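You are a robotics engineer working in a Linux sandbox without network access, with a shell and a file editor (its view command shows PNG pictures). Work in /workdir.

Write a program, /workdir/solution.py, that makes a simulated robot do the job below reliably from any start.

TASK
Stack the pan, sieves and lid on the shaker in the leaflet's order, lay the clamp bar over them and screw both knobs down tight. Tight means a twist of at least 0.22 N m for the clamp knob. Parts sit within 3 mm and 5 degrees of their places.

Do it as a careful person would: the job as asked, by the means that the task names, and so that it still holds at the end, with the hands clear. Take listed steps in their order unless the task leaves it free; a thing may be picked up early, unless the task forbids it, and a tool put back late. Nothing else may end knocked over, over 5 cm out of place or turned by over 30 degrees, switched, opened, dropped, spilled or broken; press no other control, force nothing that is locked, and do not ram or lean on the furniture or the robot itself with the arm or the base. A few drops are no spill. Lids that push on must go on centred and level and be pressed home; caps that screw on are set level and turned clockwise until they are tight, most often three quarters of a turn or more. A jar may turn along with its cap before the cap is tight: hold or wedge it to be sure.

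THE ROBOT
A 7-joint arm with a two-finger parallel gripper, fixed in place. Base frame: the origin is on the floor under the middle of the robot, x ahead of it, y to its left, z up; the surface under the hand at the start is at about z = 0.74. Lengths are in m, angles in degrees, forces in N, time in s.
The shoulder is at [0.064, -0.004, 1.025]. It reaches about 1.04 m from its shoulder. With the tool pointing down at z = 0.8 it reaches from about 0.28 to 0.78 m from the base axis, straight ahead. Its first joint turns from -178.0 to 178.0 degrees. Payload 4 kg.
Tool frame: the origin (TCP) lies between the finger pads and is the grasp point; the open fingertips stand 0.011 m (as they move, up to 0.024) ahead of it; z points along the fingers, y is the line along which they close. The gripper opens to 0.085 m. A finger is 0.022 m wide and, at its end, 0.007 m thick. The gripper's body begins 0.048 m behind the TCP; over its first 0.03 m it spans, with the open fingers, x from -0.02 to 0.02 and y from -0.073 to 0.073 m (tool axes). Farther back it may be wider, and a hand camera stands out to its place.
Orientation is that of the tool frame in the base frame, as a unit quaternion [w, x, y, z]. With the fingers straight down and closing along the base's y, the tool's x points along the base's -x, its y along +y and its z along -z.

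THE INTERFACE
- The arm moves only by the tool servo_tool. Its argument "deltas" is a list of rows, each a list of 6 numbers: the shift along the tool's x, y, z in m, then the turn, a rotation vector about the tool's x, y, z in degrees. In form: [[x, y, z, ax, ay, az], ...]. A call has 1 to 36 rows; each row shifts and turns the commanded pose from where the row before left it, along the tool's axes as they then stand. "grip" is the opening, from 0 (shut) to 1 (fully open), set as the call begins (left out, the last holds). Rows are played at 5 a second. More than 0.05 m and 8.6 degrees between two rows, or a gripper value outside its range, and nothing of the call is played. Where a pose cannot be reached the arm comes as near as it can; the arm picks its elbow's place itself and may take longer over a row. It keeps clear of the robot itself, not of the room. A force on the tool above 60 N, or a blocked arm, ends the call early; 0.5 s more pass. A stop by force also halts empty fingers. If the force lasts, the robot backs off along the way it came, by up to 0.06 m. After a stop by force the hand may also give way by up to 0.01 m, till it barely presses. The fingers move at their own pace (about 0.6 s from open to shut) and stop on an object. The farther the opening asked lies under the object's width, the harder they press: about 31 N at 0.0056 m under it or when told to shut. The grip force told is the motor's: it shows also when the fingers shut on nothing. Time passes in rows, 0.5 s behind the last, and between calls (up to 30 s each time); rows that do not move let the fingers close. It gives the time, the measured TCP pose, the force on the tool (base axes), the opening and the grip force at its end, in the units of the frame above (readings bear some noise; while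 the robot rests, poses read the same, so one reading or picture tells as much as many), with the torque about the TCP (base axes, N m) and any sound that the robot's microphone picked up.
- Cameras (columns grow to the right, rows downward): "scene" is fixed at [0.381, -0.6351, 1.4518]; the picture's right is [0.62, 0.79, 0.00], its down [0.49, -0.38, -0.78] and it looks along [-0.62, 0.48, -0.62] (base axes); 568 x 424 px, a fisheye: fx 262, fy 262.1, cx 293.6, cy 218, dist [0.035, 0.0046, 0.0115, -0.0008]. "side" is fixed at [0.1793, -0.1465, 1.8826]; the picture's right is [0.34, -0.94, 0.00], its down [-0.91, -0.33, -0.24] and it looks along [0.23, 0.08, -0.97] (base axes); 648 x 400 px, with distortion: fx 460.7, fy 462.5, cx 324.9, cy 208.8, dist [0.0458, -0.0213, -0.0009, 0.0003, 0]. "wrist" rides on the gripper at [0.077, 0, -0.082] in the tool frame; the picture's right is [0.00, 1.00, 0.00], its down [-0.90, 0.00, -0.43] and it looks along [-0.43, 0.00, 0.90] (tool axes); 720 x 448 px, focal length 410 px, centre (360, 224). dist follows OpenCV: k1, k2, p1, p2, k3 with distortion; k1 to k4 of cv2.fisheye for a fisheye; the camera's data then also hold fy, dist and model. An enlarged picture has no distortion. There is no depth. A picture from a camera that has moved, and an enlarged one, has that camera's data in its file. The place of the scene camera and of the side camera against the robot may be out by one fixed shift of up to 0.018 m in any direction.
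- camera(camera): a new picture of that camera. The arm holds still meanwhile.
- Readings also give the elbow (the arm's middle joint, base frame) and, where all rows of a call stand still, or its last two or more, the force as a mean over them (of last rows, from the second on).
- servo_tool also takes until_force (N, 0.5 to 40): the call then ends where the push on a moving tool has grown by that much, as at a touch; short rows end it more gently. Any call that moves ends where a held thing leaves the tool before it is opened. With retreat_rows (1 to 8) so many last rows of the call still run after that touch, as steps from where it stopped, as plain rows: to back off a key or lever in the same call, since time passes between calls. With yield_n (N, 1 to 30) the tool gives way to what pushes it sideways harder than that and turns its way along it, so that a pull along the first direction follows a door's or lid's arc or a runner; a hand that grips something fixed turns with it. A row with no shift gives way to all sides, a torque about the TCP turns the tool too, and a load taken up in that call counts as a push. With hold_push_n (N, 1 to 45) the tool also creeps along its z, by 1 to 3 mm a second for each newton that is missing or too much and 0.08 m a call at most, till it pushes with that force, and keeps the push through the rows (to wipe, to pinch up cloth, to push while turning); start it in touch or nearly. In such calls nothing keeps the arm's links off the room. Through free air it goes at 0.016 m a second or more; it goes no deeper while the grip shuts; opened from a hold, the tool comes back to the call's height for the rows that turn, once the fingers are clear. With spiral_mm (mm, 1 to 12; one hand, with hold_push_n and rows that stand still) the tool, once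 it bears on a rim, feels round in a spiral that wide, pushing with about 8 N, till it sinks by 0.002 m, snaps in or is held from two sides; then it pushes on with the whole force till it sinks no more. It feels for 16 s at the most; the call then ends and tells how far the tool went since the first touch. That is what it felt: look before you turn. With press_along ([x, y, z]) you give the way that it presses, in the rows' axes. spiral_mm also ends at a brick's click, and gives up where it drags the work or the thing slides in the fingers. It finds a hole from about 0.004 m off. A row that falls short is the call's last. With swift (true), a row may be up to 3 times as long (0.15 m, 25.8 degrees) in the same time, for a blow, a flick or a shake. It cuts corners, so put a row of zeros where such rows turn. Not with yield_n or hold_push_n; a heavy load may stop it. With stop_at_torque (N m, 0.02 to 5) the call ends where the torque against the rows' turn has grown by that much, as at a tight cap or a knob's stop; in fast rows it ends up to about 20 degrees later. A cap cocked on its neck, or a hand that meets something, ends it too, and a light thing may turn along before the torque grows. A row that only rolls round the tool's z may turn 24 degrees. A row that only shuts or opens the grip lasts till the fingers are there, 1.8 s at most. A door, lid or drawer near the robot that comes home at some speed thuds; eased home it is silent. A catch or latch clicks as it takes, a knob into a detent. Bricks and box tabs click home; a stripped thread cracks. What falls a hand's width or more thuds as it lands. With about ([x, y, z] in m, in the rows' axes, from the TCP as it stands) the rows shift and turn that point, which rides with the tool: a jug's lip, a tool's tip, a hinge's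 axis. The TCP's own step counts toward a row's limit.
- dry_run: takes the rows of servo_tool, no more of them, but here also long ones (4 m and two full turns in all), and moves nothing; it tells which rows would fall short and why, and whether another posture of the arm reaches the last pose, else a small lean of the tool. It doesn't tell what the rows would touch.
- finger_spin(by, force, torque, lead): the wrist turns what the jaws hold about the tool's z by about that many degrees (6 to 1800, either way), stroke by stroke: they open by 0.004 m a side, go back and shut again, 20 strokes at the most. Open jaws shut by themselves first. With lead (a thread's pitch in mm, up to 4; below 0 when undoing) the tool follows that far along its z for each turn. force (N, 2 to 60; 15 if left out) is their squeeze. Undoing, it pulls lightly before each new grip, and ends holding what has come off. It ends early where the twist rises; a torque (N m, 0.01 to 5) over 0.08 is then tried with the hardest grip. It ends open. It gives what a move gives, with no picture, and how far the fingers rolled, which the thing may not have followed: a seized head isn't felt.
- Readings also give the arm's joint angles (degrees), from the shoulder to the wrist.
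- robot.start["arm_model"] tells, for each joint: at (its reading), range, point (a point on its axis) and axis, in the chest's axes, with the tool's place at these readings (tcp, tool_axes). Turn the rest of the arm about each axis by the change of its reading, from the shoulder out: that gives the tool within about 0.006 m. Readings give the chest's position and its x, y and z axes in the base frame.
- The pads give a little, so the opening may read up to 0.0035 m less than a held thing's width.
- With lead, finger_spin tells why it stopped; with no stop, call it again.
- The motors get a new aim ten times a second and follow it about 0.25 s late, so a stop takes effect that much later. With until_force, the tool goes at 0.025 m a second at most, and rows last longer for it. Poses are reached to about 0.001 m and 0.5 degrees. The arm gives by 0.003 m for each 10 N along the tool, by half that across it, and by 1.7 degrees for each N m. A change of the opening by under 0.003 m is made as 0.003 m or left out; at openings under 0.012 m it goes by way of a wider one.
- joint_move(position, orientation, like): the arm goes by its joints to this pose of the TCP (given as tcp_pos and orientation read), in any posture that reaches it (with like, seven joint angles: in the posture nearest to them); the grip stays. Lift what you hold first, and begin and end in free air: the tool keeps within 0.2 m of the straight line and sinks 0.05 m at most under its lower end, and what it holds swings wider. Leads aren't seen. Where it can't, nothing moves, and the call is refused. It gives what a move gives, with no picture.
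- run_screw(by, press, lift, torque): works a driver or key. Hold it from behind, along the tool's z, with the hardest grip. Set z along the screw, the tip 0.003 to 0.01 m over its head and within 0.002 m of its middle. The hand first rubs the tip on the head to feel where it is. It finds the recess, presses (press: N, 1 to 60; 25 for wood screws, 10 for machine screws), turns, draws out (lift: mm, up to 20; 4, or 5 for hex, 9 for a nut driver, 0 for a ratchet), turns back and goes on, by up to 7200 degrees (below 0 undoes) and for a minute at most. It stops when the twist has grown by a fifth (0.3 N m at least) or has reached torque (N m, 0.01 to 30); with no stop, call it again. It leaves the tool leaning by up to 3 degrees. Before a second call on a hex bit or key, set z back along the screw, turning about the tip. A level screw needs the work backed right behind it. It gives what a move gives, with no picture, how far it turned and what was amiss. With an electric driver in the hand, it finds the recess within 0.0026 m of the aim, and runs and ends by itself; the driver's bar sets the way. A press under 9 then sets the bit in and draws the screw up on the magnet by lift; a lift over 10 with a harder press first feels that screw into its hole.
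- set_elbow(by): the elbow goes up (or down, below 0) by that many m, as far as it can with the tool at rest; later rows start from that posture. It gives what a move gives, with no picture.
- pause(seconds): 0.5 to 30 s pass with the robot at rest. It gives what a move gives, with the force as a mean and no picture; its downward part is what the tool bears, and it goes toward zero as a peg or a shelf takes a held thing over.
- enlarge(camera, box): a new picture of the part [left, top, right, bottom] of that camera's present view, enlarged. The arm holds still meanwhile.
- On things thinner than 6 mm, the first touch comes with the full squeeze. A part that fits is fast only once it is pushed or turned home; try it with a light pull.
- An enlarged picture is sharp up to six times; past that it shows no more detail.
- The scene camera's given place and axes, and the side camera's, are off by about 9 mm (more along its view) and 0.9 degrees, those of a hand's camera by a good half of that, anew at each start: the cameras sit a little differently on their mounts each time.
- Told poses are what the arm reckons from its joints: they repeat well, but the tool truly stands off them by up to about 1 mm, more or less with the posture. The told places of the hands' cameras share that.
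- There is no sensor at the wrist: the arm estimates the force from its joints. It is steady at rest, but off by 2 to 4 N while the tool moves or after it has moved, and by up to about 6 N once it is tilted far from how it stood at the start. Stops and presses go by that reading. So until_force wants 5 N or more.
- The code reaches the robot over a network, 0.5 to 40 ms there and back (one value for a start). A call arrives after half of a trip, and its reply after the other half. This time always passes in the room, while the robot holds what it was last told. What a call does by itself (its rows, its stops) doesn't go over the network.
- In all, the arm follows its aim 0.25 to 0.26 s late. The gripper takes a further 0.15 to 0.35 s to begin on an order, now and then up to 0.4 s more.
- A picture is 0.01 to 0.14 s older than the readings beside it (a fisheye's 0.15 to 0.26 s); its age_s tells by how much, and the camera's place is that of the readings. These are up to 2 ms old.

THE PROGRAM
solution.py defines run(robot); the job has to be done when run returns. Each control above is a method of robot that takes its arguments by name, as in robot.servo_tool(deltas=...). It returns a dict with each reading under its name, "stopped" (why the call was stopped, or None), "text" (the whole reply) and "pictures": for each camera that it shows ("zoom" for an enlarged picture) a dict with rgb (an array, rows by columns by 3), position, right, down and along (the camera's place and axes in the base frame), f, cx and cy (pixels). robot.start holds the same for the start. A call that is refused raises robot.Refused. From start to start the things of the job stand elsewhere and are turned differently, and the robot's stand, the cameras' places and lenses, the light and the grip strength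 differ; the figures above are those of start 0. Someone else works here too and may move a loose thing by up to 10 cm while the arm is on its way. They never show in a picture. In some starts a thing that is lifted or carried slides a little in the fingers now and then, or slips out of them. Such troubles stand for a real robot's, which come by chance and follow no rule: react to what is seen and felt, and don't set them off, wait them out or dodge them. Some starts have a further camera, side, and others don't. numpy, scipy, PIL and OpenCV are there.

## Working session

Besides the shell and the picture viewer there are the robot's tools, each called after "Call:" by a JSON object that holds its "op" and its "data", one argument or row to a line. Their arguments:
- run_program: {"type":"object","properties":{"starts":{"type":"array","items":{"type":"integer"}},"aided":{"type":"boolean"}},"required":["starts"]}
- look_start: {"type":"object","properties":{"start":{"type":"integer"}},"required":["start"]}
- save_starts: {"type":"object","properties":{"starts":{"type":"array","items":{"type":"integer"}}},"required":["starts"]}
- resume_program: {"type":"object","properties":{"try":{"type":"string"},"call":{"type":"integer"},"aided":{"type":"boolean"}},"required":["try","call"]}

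Start 0 reads:
t: 0.0
tcp_pos: [0.357, 0.2898, 1.1479]
orientation: [0.0, 0.0, 1.0, 0.0]
contact_force: [0.0, 0.0, 0.0]
torque: [0.0, 0.0, 0.0]
finger_gap: 0.0851
grip_force: 0.1
joint angles: [43.7, 14.0, -0.5, 71.6, 0.1, 94.4, 135.7]
elbow: [0.137, 0.0661, 1.433]
chest position: [-0.0001, 0.0001, 1.0248]
chest axes: [[1.0, -0.0002, 0.0], [0.0002, 1.0, 0.0], [0.0, 0.0, 1.0]]
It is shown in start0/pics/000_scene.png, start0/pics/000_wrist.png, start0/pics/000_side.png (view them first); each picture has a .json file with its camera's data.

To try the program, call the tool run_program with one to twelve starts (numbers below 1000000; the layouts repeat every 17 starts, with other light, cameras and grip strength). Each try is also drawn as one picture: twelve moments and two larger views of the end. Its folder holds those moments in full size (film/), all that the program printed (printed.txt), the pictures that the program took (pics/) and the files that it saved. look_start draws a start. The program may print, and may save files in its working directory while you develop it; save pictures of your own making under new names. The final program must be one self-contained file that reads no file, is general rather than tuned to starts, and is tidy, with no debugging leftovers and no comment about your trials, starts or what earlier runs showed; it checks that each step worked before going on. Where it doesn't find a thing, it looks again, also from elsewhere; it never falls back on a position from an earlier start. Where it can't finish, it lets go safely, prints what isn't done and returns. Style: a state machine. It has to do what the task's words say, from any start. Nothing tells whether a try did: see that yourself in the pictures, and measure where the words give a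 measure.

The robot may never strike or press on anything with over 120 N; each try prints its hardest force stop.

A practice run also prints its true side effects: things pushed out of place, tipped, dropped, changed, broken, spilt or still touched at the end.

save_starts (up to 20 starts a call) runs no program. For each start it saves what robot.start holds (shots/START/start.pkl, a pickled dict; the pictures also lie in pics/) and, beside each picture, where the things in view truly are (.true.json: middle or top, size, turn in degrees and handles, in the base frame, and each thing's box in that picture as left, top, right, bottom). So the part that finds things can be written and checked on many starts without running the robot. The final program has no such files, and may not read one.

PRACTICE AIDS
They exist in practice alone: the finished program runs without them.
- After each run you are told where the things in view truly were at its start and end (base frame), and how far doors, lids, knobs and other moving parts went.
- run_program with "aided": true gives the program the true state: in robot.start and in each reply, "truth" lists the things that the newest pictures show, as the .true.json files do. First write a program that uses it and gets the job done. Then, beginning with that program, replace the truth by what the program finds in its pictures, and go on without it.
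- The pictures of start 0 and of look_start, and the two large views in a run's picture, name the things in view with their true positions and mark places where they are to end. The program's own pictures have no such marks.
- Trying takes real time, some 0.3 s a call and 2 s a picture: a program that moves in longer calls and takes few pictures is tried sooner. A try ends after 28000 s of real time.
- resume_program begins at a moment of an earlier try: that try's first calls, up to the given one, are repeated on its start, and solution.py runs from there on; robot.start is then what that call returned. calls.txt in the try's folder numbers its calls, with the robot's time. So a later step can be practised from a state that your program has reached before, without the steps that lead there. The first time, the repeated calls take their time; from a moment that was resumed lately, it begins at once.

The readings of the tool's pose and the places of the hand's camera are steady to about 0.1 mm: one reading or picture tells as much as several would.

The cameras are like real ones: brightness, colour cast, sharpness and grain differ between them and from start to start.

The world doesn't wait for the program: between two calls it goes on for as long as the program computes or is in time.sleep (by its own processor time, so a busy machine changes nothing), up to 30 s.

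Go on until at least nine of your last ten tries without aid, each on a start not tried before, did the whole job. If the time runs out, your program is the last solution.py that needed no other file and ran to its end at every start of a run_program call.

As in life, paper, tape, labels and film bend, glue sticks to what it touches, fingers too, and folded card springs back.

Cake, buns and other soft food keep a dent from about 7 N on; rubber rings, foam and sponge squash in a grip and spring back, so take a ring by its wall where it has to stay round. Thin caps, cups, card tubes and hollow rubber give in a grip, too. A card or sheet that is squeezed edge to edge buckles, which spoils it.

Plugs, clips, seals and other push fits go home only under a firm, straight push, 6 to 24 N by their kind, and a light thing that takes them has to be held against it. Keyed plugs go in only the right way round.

```bash
cd /workdir; ls -laR . | head -50; cat start0/pics/*.json; nproc; free -g; python3 -c "import numpy, scipy, cv2, PIL; print(numpy.__version__, scipy.__version__, cv2.__version__, PIL.__version__)"; python3 --version
```

```text
.:
total 16
drwxr-xr-x  4 agent agent 4096 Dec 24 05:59 .
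drwxr-xr-x 22 root  root  4096 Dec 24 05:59 ..
drwxr-xr-x  2 agent agent 4096 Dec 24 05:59 pics
drwxr-xr-x  3 agent agent 4096 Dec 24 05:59 start0

./pics:
total 8
drwxr-xr-x 2 agent agent 4096 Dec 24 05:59 .
drwxr-xr-x 4 agent agent 4096 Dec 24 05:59 ..

./start0:
total 12
drwxr-xr-x 3 agent agent 4096 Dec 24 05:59 .
drwxr-xr-x 4 agent agent 4096 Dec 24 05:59 ..
drwxr-xr-x 2 agent agent 4096 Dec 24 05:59 pics

./start0/pics:
total 1292
drwxr-xr-x 2 agent agent   4096 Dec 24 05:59 .
drwxr-xr-x 3 agent agent   4096 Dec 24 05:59 ..
-rw-r--r-- 1 agent agent    271 Jan  1  1970 000_scene.json
-rw-r--r-- 1 agent agent 408521 Jan  1  1970 000_scene.png
-rw-r--r-- 1 agent agent    276 Jan  1  1970 000_side.json
-rw-r--r-- 1 agent agent 405004 Jan  1  1970 000_side.png
-rw-r--r-- 1 agent agent    195 Jan  1  1970 000_wrist.json
-rw-r--r-- 1 agent agent 486717 Jan  1  1970 000_wrist.png
{"position": [0.381, -0.6351, 1.4518], "right": [0.6162, 0.7876, 0.0], "down": [0.4914, -0.3845, -0.7815], "along": [-0.6155, 0.4815, -0.624], "f": 262.0, "cx": 293.6, "cy": 218.0, "fy": 262.1, "dist": [0.035, 0.0046, 0.0115, -0.0008], "model": "fisheye", "age_s": 0.165}{"position": [0.1793, -0.1465, 1.8826], "right": [0.3421, -0.9397, 0.0], "down": [-0.9116, -0.3319, -0.2426], "along": [0.2279, 0.083, -0.9701], "f": 460.7, "cx": 324.9, "cy": 208.8, "fy": 462.5, "dist": [0.0458, -0.0213, -0.0009, 0.0003, 0], "model": "radial", "age_s": 0.11}{"position": [0.2801, 0.2902, 1.2293], "right": [0.0009, 1.0, 0.0005], "down": [0.9023, -0.0011, 0.4312], "along": [0.4312, 0.0002, -0.9023], "f": 409.6, "cx": 360.0, "cy": 224.0, "age_s": 0.019}2
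               total        used        free      shared  buff/cache   available
Mem:               3           0           3           0           0           3
Swap:              0           0           0
2.3.5 1.16.1 4.12.0 12.3.0
Python 3.13.15
```

View /workdir/start0/pics/000_scene.png

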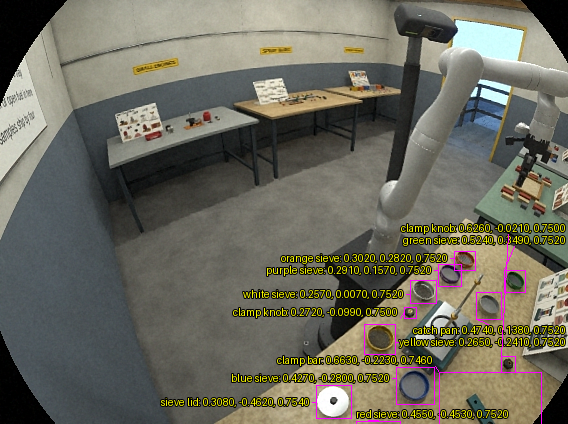

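View /workdir/start0/pics/000_wrist.png

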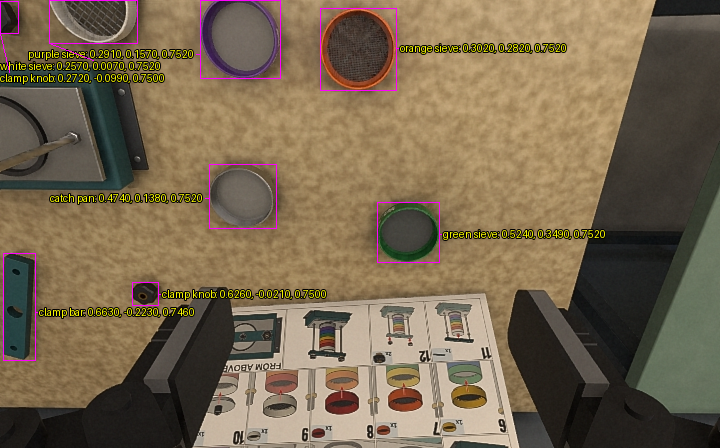

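View /workdir/start0/pics/000_side.png

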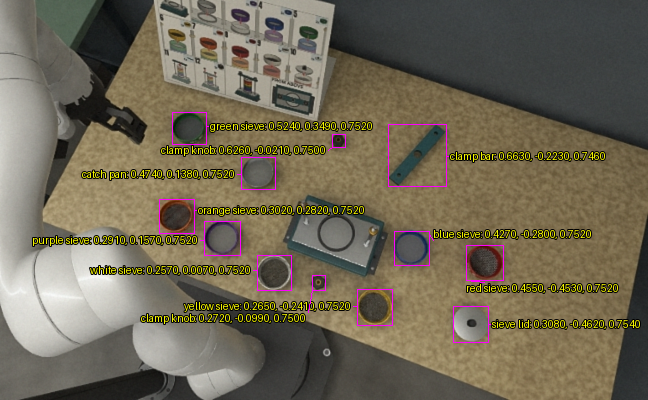

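Call:
{"op": "save_starts", "data": {
  "starts": [0,1,2,3,4,5,6,7,8,9,10,11,12,13,14,15,16]
}}

```text
shots/0: start.pkl, pics/000_scene.true.json, pics/000_wrist.true.json, pics/000_side.true.json
shots/1: start.pkl, pics/000_scene.true.json, pics/000_wrist.true.json, pics/000_side.true.json
shots/2: start.pkl, pics/000_scene.true.json, pics/000_wrist.true.json, pics/000_side.true.json
shots/3: start.pkl, pics/000_scene.true.json, pics/000_wrist.true.json, pics/000_side.true.json
shots/4: start.pkl, pics/000_scene.true.json, pics/000_wrist.true.json, pics/000_side.true.json
shots/5: start.pkl, pics/000_scene.true.json, pics/000_wrist.true.json, pics/000_side.true.json
shots/6: start.pkl, pics/000_scene.true.json, pics/000_wrist.true.json, pics/000_side.true.json
shots/7: start.pkl, pics/000_scene.true.json, pics/000_wrist.true.json, pics/000_side.true.json
shots/8: start.pkl, pics/000_scene.true.json, pics/000_wrist.true.json, pics/000_side.true.json
shots/9: start.pkl, pics/000_scene.true.json, pics/000_wrist.true.json, pics/000_side.true.json
shots/10: start.pkl, pics/000_scene.true.json, pics/000_wrist.true.json, pics/000_side.true.json
shots/11: start.pkl, pics/000_scene.true.json, pics/000_wrist.true.json, pics/000_side.true.json
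shots/12: start.pkl, pics/000_scene.true.json, pics/000_wrist.true.json, pics/000_side.true.json
shots/13: start.pkl, pics/000_scene.true.json, pics/000_wrist.true.json, pics/000_side.true.json
shots/14: start.pkl, pics/000_scene.true.json, pics/000_wrist.true.json, pics/000_side.true.json
shots/15: start.pkl, pics/000_scene.true.json, pics/000_wrist.true.json, pics/000_side.true.json
shots/16: start.pkl, pics/000_scene.true.json, pics/000_wrist.true.json, pics/000_side.true.json
```

```bash
cd /workdir; ls shots/0 shots/0/pics; python3 -c "
import json,pickle
for f in ['scene','side','wrist']:
    d=json.load(open(f'shots/0/pics/000_{f}.true.json'))
    print(f, type(d))
    for t in (d if isinstance(d,list) else d.items()): print(t)
s=pickle.load(open('shots/0/start.pkl','rb'))
for k,v in s.items():
    if k!='pictures': print(k,v)
for k,v in s['pictures'].items():
    print(k,{a:(b if a!='rgb' else b.shape) for a,b in v.items()})
"
```

```text
shots/0:
pics
start.pkl

shots/0/pics:
000_scene.json
000_scene.png
000_scene.true.json
000_side.json
000_side.png
000_side.true.json
000_wrist.json
000_wrist.png
000_wrist.true.json
scene <class 'dict'>
('time_s', 0.0)
('things', [{'name': 'catch pan', 'centre': [0.474, 0.138, 0.752], 'size': [0.081, 0.081, 0.025], 'yaw': -76.0, 'tilt': 0, 'foot_top_z': [0.74, 0.765], 'box': [476, 292, 501, 319]}, {'name': 'purple sieve', 'centre': [0.291, 0.157, 0.752], 'size': [0.081, 0.081, 0.025], 'yaw': 165.0, 'tilt': 0, 'foot_top_z': [0.74, 0.765], 'box': [438, 264, 461, 286]}, {'name': 'blue sieve', 'centre': [0.427, -0.28, 0.752], 'size': [0.081, 0.081, 0.025], 'yaw': -178.0, 'tilt': 0, 'foot_top_z': [0.74, 0.765], 'box': [396, 367, 434, 404]}, {'name': 'green sieve', 'centre': [0.524, 0.349, 0.752], 'size': [0.081, 0.081, 0.025], 'yaw':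 147.0, 'tilt': 0, 'foot_top_z': [0.74, 0.765], 'box': [504, 270, 525, 292]}, {'name': 'yellow sieve', 'centre': [0.265, -0.241, 0.752], 'size': [0.081, 0.081, 0.025], 'yaw': 42.0, 'tilt': 0, 'foot_top_z': [0.74, 0.765], 'box': [364, 324, 395, 354]}, {'name': 'orange sieve', 'centre': [0.302, 0.282, 0.752], 'size': [0.081, 0.081, 0.025], 'yaw': -4.0, 'tilt': 0, 'foot_top_z': [0.74, 0.765], 'box': [454, 251, 475, 270]}, {'name': 'red sieve', 'centre': [0.455, -0.453, 0.752], 'size': [0.081, 0.081, 0.025], 'yaw': 48.0, 'tilt': 0, 'foot_top_z': [0.74, 0.765], 'box': [356, 421, 400, 460]}, {'name': 'white sieve', 'centre': [0.257, 0.007, 0.752], 'size': [0.081, 0.081, 0.025], 'yaw': 48.0, 'tilt': 0, 'foot_top_z': [0.74, 0.765], 'box': [410, 280, 436, 303]}, {'name': 'sieve lid', 'centre': [0.308, -0.462, 0.754], 'size': [0.08, 0.08, 0.028], 'yaw': -167.0, 'tilt': 0, 'foot_top_z': [0.74, 0.768], 'box': [316, 385, 351, 418]}, {'name': 'clamp bar', 'centre': [0.663, -0.223, 0.746], 'size': [0.19, 0.032, 0.012], 'yaw': 159.0, 'tilt': 0, 'foot_top_z': [0.74, 0.752], 'box': [439, 372, 541, 481]}, {'name': 'clamp knob', 'centre': [0.272, -0.099, 0.75], 'size': [0.034, 0.029, 0.021], 'yaw': -111.0, 'tilt': 0, 'foot_top_z': [0.74, 0.761], 'box': [404, 307, 416, 318]}, {'name': 'clamp knob', 'centre': [0.626, -0.021, 0.75], 'size': [0.034, 0.029, 0.021], 'yaw': 107.0, 'tilt': 0, 'foot_top_z': [0.74, 0.761], 'box': [501, 356, 515, 372]}])
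side <class 'dict'>
('time_s', 0.0)
('things', [{'name': 'catch pan', 'centre': [0.474, 0.138, 0.752], 'size': [0.081, 0.081, 0.025], 'yaw': -76.0, 'tilt': 0, 'foot_top_z': [0.74, 0.765], 'box': [241, 157, 275, 189]}, {'name': 'purple sieve', 'centre': [0.291, 0.157, 0.752], 'size': [0.081, 0.081, 0.025], 'yaw': 165.0, 'tilt': 0, 'foot_top_z': [0.74, 0.765], 'box': [204, 221, 240, 255]}, {'name': 'blue sieve', 'centre': [0.427, -0.28, 0.752], 'size': [0.081, 0.081, 0.025], 'yaw': -178.0, 'tilt': 0, 'foot_top_z': [0.74, 0.765], 'box': [394, 231, 429, 265]}, {'name': 'green sieve', 'centre': [0.524, 0.349, 0.752], 'size': [0.081, 0.081, 0.025], 'yaw': 147.0, 'tilt': 0, 'foot_top_z': [0.74, 0.765], 'box': [172, 112, 206, 144]}, {'name': 'yellow sieve', 'centre': [0.265, -0.241, 0.752], 'size': [0.081, 0.081, 0.025], 'yaw': 42.0, 'tilt': 0, 'foot_top_z': [0.74, 0.765], 'box': [357, 289, 392, 325]}, {'name': 'orange sieve', 'centre': [0.302, 0.282, 0.752], 'size': [0.081, 0.081, 0.025], 'yaw': -4.0, 'tilt': 0, 'foot_top_z': [0.74, 0.765], 'box': [159, 199, 194, 233]}, {'name': 'red sieve', 'centre': [0.455, -0.453, 0.752], 'size': [0.081, 0.081, 0.025], 'yaw': 48.0, 'tilt': 0, 'foot_top_z': [0.74, 0.765], 'box': [466, 245, 503, 280]}, {'name': 'white sieve', 'centre': [0.257, 0.007, 0.752], 'size': [0.081, 0.081, 0.025], 'yaw': 48.0, 'tilt': 0, 'foot_top_z': [0.74, 0.765], 'box': [257, 255, 291, 290]}, {'name': 'sieve lid', 'centre': [0.308, -0.462, 0.754], 'size': [0.08, 0.08, 0.028], 'yaw': -167.0, 'tilt': 0, 'foot_top_z': [0.74, 0.768], 'box': [453, 306, 488, 342]}, {'name': 'clamp bar', 'centre': [0.663, -0.223, 0.746], 'size': [0.19, 0.032, 0.012], 'yaw': 159.0, 'tilt': 0, 'foot_top_z': [0.74, 0.752], 'box': [388, 124, 446, 186]}, {'name': 'clamp knob', 'centre': [0.272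, -0.099, 0.75], 'size': [0.034, 0.029, 0.021], 'yaw': -111.0, 'tilt': 0, 'foot_top_z': [0.74, 0.761], 'box': [312, 275, 325, 290]}, {'name': 'clamp knob', 'centre': [0.626, -0.021, 0.75], 'size': [0.034, 0.029, 0.021], 'yaw': 107.0, 'tilt': 0, 'foot_top_z': [0.74, 0.761], 'box': [332, 134, 345, 147]}])
wrist <class 'dict'>
('time_s', 0.0)
('things', [{'name': 'catch pan', 'centre': [0.474, 0.138, 0.752], 'size': [0.081, 0.081, 0.025], 'yaw': -76.0, 'tilt': 0, 'foot_top_z': [0.74, 0.765], 'box': [209, 164, 276, 228]}, {'name': 'purple sieve', 'centre': [0.291, 0.157, 0.752], 'size': [0.081, 0.081, 0.025], 'yaw': 165.0, 'tilt': 0, 'foot_top_z': [0.74, 0.765], 'box': [200, 0, 280, 78]}, {'name': 'blue sieve', 'centre': [0.427, -0.28, 0.752], 'size': [0.081, 0.081, 0.025], 'yaw': -178.0, 'tilt': 0, 'foot_top_z': [0.74, 0.765]}, {'name': 'green sieve', 'centre': [0.524, 0.349, 0.752], 'size': [0.081, 0.081, 0.025], 'yaw': 147.0, 'tilt': 0, 'foot_top_z': [0.74, 0.765], 'box': [377, 202, 439, 262]}, {'name': 'yellow sieve', 'centre': [0.265, -0.241, 0.752], 'size': [0.081, 0.081, 0.025], 'yaw': 42.0, 'tilt': 0, 'foot_top_z': [0.74, 0.765]}, {'name': 'orange sieve', 'centre': [0.302, 0.282, 0.752], 'size': [0.081, 0.081, 0.025], 'yaw': -4.0, 'tilt': 0, 'foot_top_z': [0.74, 0.765], 'box': [320, 8, 396, 90]}, {'name': 'red sieve', 'centre': [0.455, -0.453, 0.752], 'size': [0.081, 0.081, 0.025], 'yaw': 48.0, 'tilt': 0, 'foot_top_z': [0.74, 0.765]}, {'name': 'white sieve', 'centre': [0.257, 0.007, 0.752], 'size': [0.081, 0.081, 0.025], 'yaw': 48.0, 'tilt': 0, 'foot_top_z': [0.74, 0.765], 'box': [49, 0, 137, 43]}, {'name': 'sieve lid', 'centre': [0.308, -0.462, 0.754], 'size': [0.08, 0.08, 0.028], 'yaw': -167.0, 'tilt': 0, 'foot_top_z': [0.74, 0.768]}, {'name': 'clamp bar', 'centre':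 [0.663, -0.223, 0.746], 'size': [0.19, 0.032, 0.012], 'yaw': 159.0, 'tilt': 0, 'foot_top_z': [0.74, 0.752], 'box': [3, 253, 35, 360]}, {'name': 'clamp knob', 'centre': [0.272, -0.099, 0.75], 'size': [0.034, 0.029, 0.021], 'yaw': -111.0, 'tilt': 0, 'foot_top_z': [0.74, 0.761], 'box': [0, 1, 18, 33]}, {'name': 'clamp knob', 'centre': [0.626, -0.021, 0.75], 'size': [0.034, 0.029, 0.021], 'yaw': 107.0, 'tilt': 0, 'foot_top_z': [0.74, 0.761], 'box': [132, 282, 158, 305]}])
stopped None
text t: 0.0
tcp_pos: [0.357, 0.2898, 1.1479]
orientation: [0.0, 0.0, 1.0, 0.0]
contact_force: [0.0, 0.0, 0.0]
torque: [0.0, 0.0, 0.0]
finger_gap: 0.0851
grip_force: 0.1
joint angles: [43.7, 14.0, -0.5, 71.6, 0.1, 94.4, 135.7]
elbow: [0.137, 0.0661, 1.433]
chest position: [-0.0001, 0.0001, 1.0248]
chest axes: [[1.0, -0.0002, 0.0], [0.0002, 1.0, 0.0], [0.0, 0.0, 1.0]]
t 0.0
tcp_pos [0.357, 0.2898, 1.1479]
orientation [0.0, 0.0, 1.0, 0.0]
contact_force [0.0, 0.0, 0.0]
torque [0.0, 0.0, 0.0]
finger_gap 0.0851
grip_force 0.1
joint angles [43.7, 14.0, -0.5, 71.6, 0.1, 94.4, 135.7]
elbow [0.137, 0.0661, 1.433]
chest position [-0.0001, 0.0001, 1.0248]
chest axes [[1.0, -0.0002, 0.0], [0.0002, 1.0, 0.0], [0.0, 0.0, 1.0]]
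arm_model {'at': [43.74, 13.98, -0.54, 71.61, 0.12, 94.42, 135.72], 'range': [[-175.0, 175.0], [-126.0, 126.0], [-175.0, 175.0], [2.0, 145.0], [-175.0, 175.0], [-117.0, 117.0], [-175.0, 175.0]], 'point': [[0.06, 0.0, -0.1284], [0.0637, -0.0039, 0.0], [0.1048, 0.0267, 0.2041], [0.1371, 0.0664, 0.4083], [0.2815, 0.2159, 0.4243], [0.3571, 0.2898, 0.4325], [0.3569, 0.2899, 0.265]], 'axis': [[0.0, 0.0, 1.0], [-0.6914, 0.7225, 0.0], [-0.1746, -0.1671, -0.9704], [-0.6979, 0.7162, 0.0023], [-0.7142, -0.6957, -0.0769], [-0.6978, 0.7163, 0.0001], [0.0002, 0.0001, 1.0]], 'slides': [False, False, False, False, False, False, False], 'tcp': [0.3569, 0.2899, 0.123], 'tool_axes': [[-1.0, 0.0004, 0.0002], [0.0004, 1.0, -0.0001], [-0.0002, -0.0001, -1.0]]}
scene {'position': array([ 0.381 , -0.6351,  1.4518]), 'right': array([0.6162, 0.7876, 0.    ]), 'down': array([ 0.4914, -0.3845, -0.7815]), 'along': array([-0.6155,  0.4815, -0.624 ]), 'f': 262.0, 'cx': 293.6, 'cy': 218.0, 'fy': 262.1, 'dist': array([ 0.035 ,  0.0046,  0.0115, -0.0008]), 'model': 'fisheye', 'age_s': 0.165, 'rgb': (424, 568, 3)}
wrist {'position': array([0.2801, 0.2902, 1.2293]), 'right': array([9.e-04, 1.e+00, 5.e-04]), 'down': array([ 0.9023, -0.0011,  0.4312]), 'along': array([ 4.312e-01,  2.000e-04, -9.023e-01]), 'f': 409.6, 'cx': 360.0, 'cy': 224.0, 'age_s': 0.019, 'rgb': (448, 720, 3)}
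side {'position': array([ 0.1793, -0.1465,  1.8826]), 'right': array([ 0.3421, -0.9397,  0.    ]), 'down': array([-0.9116, -0.3319, -0.2426]), 'along': array([ 0.2279,  0.083 , -0.9701]), 'f': 460.7, 'cx': 324.9, 'cy': 208.8, 'fy': 462.5, 'dist': array([ 0.0458, -0.0213, -0.0009,  0.0003,  0.    ]), 'model': 'radial', 'age_s': 0.11, 'rgb': (400, 648, 3)}
```

```bash
cd /workdir; mkdir -p v; python3 -c "
import json,pickle,numpy as np,cv2
ims={'scene':[], 'side':[], 'wrist':[]}
for i in range(17):
    s=pickle.load(open(f'shots/{i}/start.pkl','rb'))
    print(i,s['tcp_pos'],s['orientation'],s['joint angles'],s['chest position'],s['arm_model']['point'][1],[(k,v['rgb'].shape,round(v['f']),v.get('model'),np.round(v['position'],2)) for k,v in s['pictures'].items()])
    for k in ims:
        if k in s['pictures']:
            im=cv2.resize(s['pictures'][k]['rgb'],(640,420)); 
        else: im=np.zeros((420,640,3),np.uint8)
        cv2.putText(im,str(i),(10,30),0,1,(255,0,0),2)
        ims[k].append(im)
for k in ims:
    L=ims[k]+[np.zeros((420,640,3),np.uint8)]
    for j in range(2):
        M=np.vstack([np.hstack(L[j*9+r*3:j*9+r*3+3]) for r in range(3)])
        cv2.imwrite(f'v/{k}{j}.png',M[...,::-1])
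"
```

```text
0 [0.357, 0.2898, 1.1479] [0.0, 0.0, 1.0, 0.0] [43.7, 14.0, -0.5, 71.6, 0.1, 94.4, 135.7] [-0.0001, 0.0001, 1.0248] [0.0637, -0.0039, 0.0] [('scene', (424, 568, 3), 262, 'fisheye', array([ 0.38, -0.64,  1.45])), ('wrist', (448, 720, 3), 410, None, array([0.28, 0.29, 1.23])), ('side', (400, 648, 3), 461, 'radial', array([ 0.18, -0.15,  1.88]))]
1 [0.3234, 0.2666, 1.1073] [0.0, 0.001, 1.0, 0.0] [45.1, 8.4, -0.1, 86.0, 0.0, 85.6, 134.7] [-0.0001, -0.0001, 1.0247] [0.0638, -0.0038, 0.0] [('scene', (424, 568, 3), 262, 'fisheye', array([0.4 , 0.62, 1.47])), ('wrist', (448, 720, 3), 410, None, array([0.25, 0.27, 1.19])), ('side', (400, 648, 3), 448, 'radial', array([0.23, 0.21, 1.86]))]
2 [0.4484, 0.101, 1.1288] [0.0, 0.001, 1.0, 0.0] [-24.7, 19.9, -57.9, 76.4, 16.8, 92.6, 149.1] [-0.0, 0.0001, 1.0247] [0.0578, -0.0049, 0.0] [('scene', (424, 568, 3), 262, 'fisheye', array([ 0.39, -0.49,  1.29])), ('wrist', (448, 720, 3), 410, None, array([0.37, 0.1 , 1.21])), ('side', (400, 648, 3), 350, 'radial', array([ 0.36, -0.36,  1.89]))]
3 [0.4353, 0.0175, 1.1055] [0.0, 0.0, 1.0, 0.001] [-50.6, 32.2, -90.8, 84.6, 32.3, 95.0, 142.7] [0.0, 0.0001, 1.0248] [0.0558, -0.0034, 0.0] [('scene', (424, 568, 3), 262, 'fisheye', array([ 0.4 , -0.49,  1.28])), ('wrist', (448, 720, 3), 410, None, array([0.36, 0.02, 1.19])), ('side', (400, 648, 3), 437, 'radial', array([ 0.79, -0.14,  1.9 ]))]
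4 [0.3747, 0.0319, 1.188] [0.0, 0.0, 1.0, 0.001] [114.2, -25.9, 70.5, 81.1, 25.4, 106.4, 141.9] [-0.0001, 0.0001, 1.0247] [0.0649, 0.0022, 0.0] [('scene', (424, 568, 3), 262, 'fisheye', array([0.21, 0.63, 1.29])), ('wrist', (448, 720, 3), 410, None, array([0.3 , 0.03, 1.27])), ('side', (400, 648, 3), 548, 'radial', array([ 0.1 , -0.36,  2.18]))]
5 [0.3557, -0.1222, 1.1574] [0.0, 0.0, 1.0, 0.0] [-15.6, 0.7, 7.2, 85.4, -0.1, 93.9, -157.2] [-0.0, -0.0, 1.025] [0.0586, -0.0052, 0.0] [('scene', (424, 568, 3), 262, 'fisheye', array([0.24, 0.5 , 1.45])), ('wrist', (448, 720, 3), 410, None, array([ 0.28, -0.12,  1.24])), ('side', (400, 648, 3), 500, 'radial', array([0.33, 0.24, 1.89]))]
6 [0.2457, -0.2849, 1.1622] [0.0, 0.0, 1.0, 0.0] [-56.9, 3.7, 0.2, 81.4, 0.0, 94.9, -122.9] [-0.0001, 0.0001, 1.0247] [0.0555, -0.0029, 0.0] [('scene', (424, 568, 3), 262, 'fisheye', array([0.24, 0.63, 1.3 ])), ('wrist', (448, 720, 3), 410, None, array([ 0.17, -0.29,  1.24])), ('side', (400, 648, 3), 419, 'radial', array([ 0.59, -0.09,  1.94]))]
7 [0.3605, -0.2851, 1.155] [0.0, 0.0, 1.0, 0.0] [-33.0, 13.9, 15.0, 70.7, -3.6, 95.9, -132.8] [-0.0, 0.0001, 1.0248] [0.0571, -0.0045, 0.0] [('scene', (424, 568, 3), 262, 'fisheye', array([0.42, 0.49, 1.46])), ('wrist', (448, 720, 3), 410, None, array([ 0.28, -0.29,  1.24])), ('side', (400, 648, 3), 489, 'radial', array([ 0.68, -0.12,  1.86]))]
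8 [0.4403, -0.1329, 1.1315] [0.0, 0.0, 1.0, 0.0] [4.0, 12.6, 31.1, 77.8, -6.4, 91.3, -153.8] [-0.0, -0.0002, 1.0247] [0.0604, -0.0054, 0.0] [('scene', (424, 568, 3), 262, 'fisheye', array([ 0.08, -0.5 ,  1.45])), ('wrist', (448, 720, 3), 410, None, array([ 0.36, -0.13,  1.21])), ('side', (400, 648, 3), 548, 'radial', array([0.15, 0.  , 2.22]))]
9 [0.3561, -0.29, 1.1576] [0.0, 0.0, 1.0, 0.0] [-34.0, 13.9, 14.9, 70.2, -3.6, 96.3, -131.9] [-0.0001, -0.0001, 1.0249] [0.057, -0.0045, 0.0] [('scene', (424, 568, 3), 262, 'fisheye', array([ 0.08, -0.5 ,  1.3 ])), ('wrist', (448, 720, 3), 410, None, array([ 0.28, -0.29,  1.24])), ('side', (400, 648, 3), 354, 'radial', array([0.59, 0.13, 1.9 ]))]
10 [0.374, 0.0348, 1.1575] [-0.002, -0.001, 1.0, 0.001] [114.8, -28.7, 69.1, 87.2, 27.2, 102.5, 138.1] [-0.0003, 0.0001, 1.0247] [0.0649, 0.0023, 0.0] [('scene', (424, 568, 3), 262, 'fisheye', array([ 0.24, -0.64,  1.29])), ('wrist', (448, 720, 3), 410, None, array([0.3 , 0.03, 1.24])), ('side', (400, 648, 3), 548, 'radial', array([ 0.  , -0.09,  2.23]))]
11 [0.4497, -0.0939, 1.1242] [-0.001, 0.002, 1.0, 0.0] [11.3, 12.5, 32.8, 79.5, -6.7, 90.0, -159.2] [0.0, -0.0, 1.0247] [0.061, -0.0053, 0.0] [('scene', (424, 568, 3), 262, 'fisheye', array([ 0.06, -0.48,  1.46])), ('wrist', (448, 720, 3), 410, None, array([ 0.37, -0.09,  1.21])), ('side', (400, 648, 3), 508, 'radial', array([ 0.72, -0.15,  1.94]))]
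12 [0.4574, -0.0467, 1.12] [0.0, 0.0, 1.0, 0.0] [46.9, 32.4, 95.4, 81.2, -32.8, 100.3, -137.1] [-0.0001, 0.0, 1.0249] [0.0639, -0.0037, 0.0] [('scene', (424, 568, 3), 262, 'fisheye', array([0.21, 0.48, 1.29])), ('wrist', (448, 720, 3), 410, None, array([ 0.38, -0.05,  1.2 ])), ('side', (400, 648, 3), 370, 'radial', array([ 0.51, -0.38,  1.88]))]
13 [0.4548, 0.0673, 1.0991] [0.0, 0.0, 1.0, 0.0] [-33.0, 22.1, -63.2, 81.6, 19.6, 88.2, 150.9] [0.0001, 0.0, 1.0249] [0.0571, -0.0045, 0.0] [('scene', (424, 568, 3), 262, 'fisheye', array([0.39, 0.63, 1.29])), ('wrist', (448, 720, 3), 410, None, array([0.38, 0.07, 1.18])), ('side', (400, 648, 3), 389, 'radial', array([ 0.4 , -0.06,  2.01]))]
14 [0.3736, 0.2685, 1.159] [0.0, 0.0, 1.0, 0.0] [40.4, 13.8, 0.0, 69.8, 0.0, 96.4, 139.6] [0.0001, -0.0, 1.0248] [0.0635, -0.0041, 0.0] [('scene', (424, 568, 3), 262, 'fisheye', array([ 0.39, -0.63,  1.45])), ('wrist', (448, 720, 3), 410, None, array([0.3 , 0.27, 1.24])), ('side', (400, 648, 3), 424, 'radial', array([ 0.46, -0.1 ,  1.94]))]
15 [0.3508, 0.1359, 1.1401] [0.0, 0.002, 1.0, 0.0] [12.6, 1.3, -12.6, 87.9, 0.3, 90.8, 154.6] [0.0001, -0.0001, 1.0248] [0.0612, -0.0052, 0.0] [('scene', (424, 568, 3), 262, 'fisheye', array([ 0.42, -0.49,  1.29])), ('wrist', (448, 720, 3), 410, None, array([0.27, 0.14, 1.22])), ('side', (400, 648, 3), 548, 'radial', array([ 0.02, -0.01,  2.2 ]))]
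16 [0.4229, -0.1803, 1.1436] [0.0, 0.0, 1.0, 0.0] [-8.1, 12.7, 24.8, 74.9, -5.3, 93.5, -148.0] [-0.0001, -0.0001, 1.0246] [0.0592, -0.0053, 0.0] [('scene', (424, 568, 3), 262, 'fisheye', array([0.24, 0.48, 1.45])), ('wrist', (448, 720, 3), 410, None, array([ 0.35, -0.18,  1.23])), ('side', (400, 648, 3), 391, 'radial', array([ 0.74, -0.11,  1.92]))]
```

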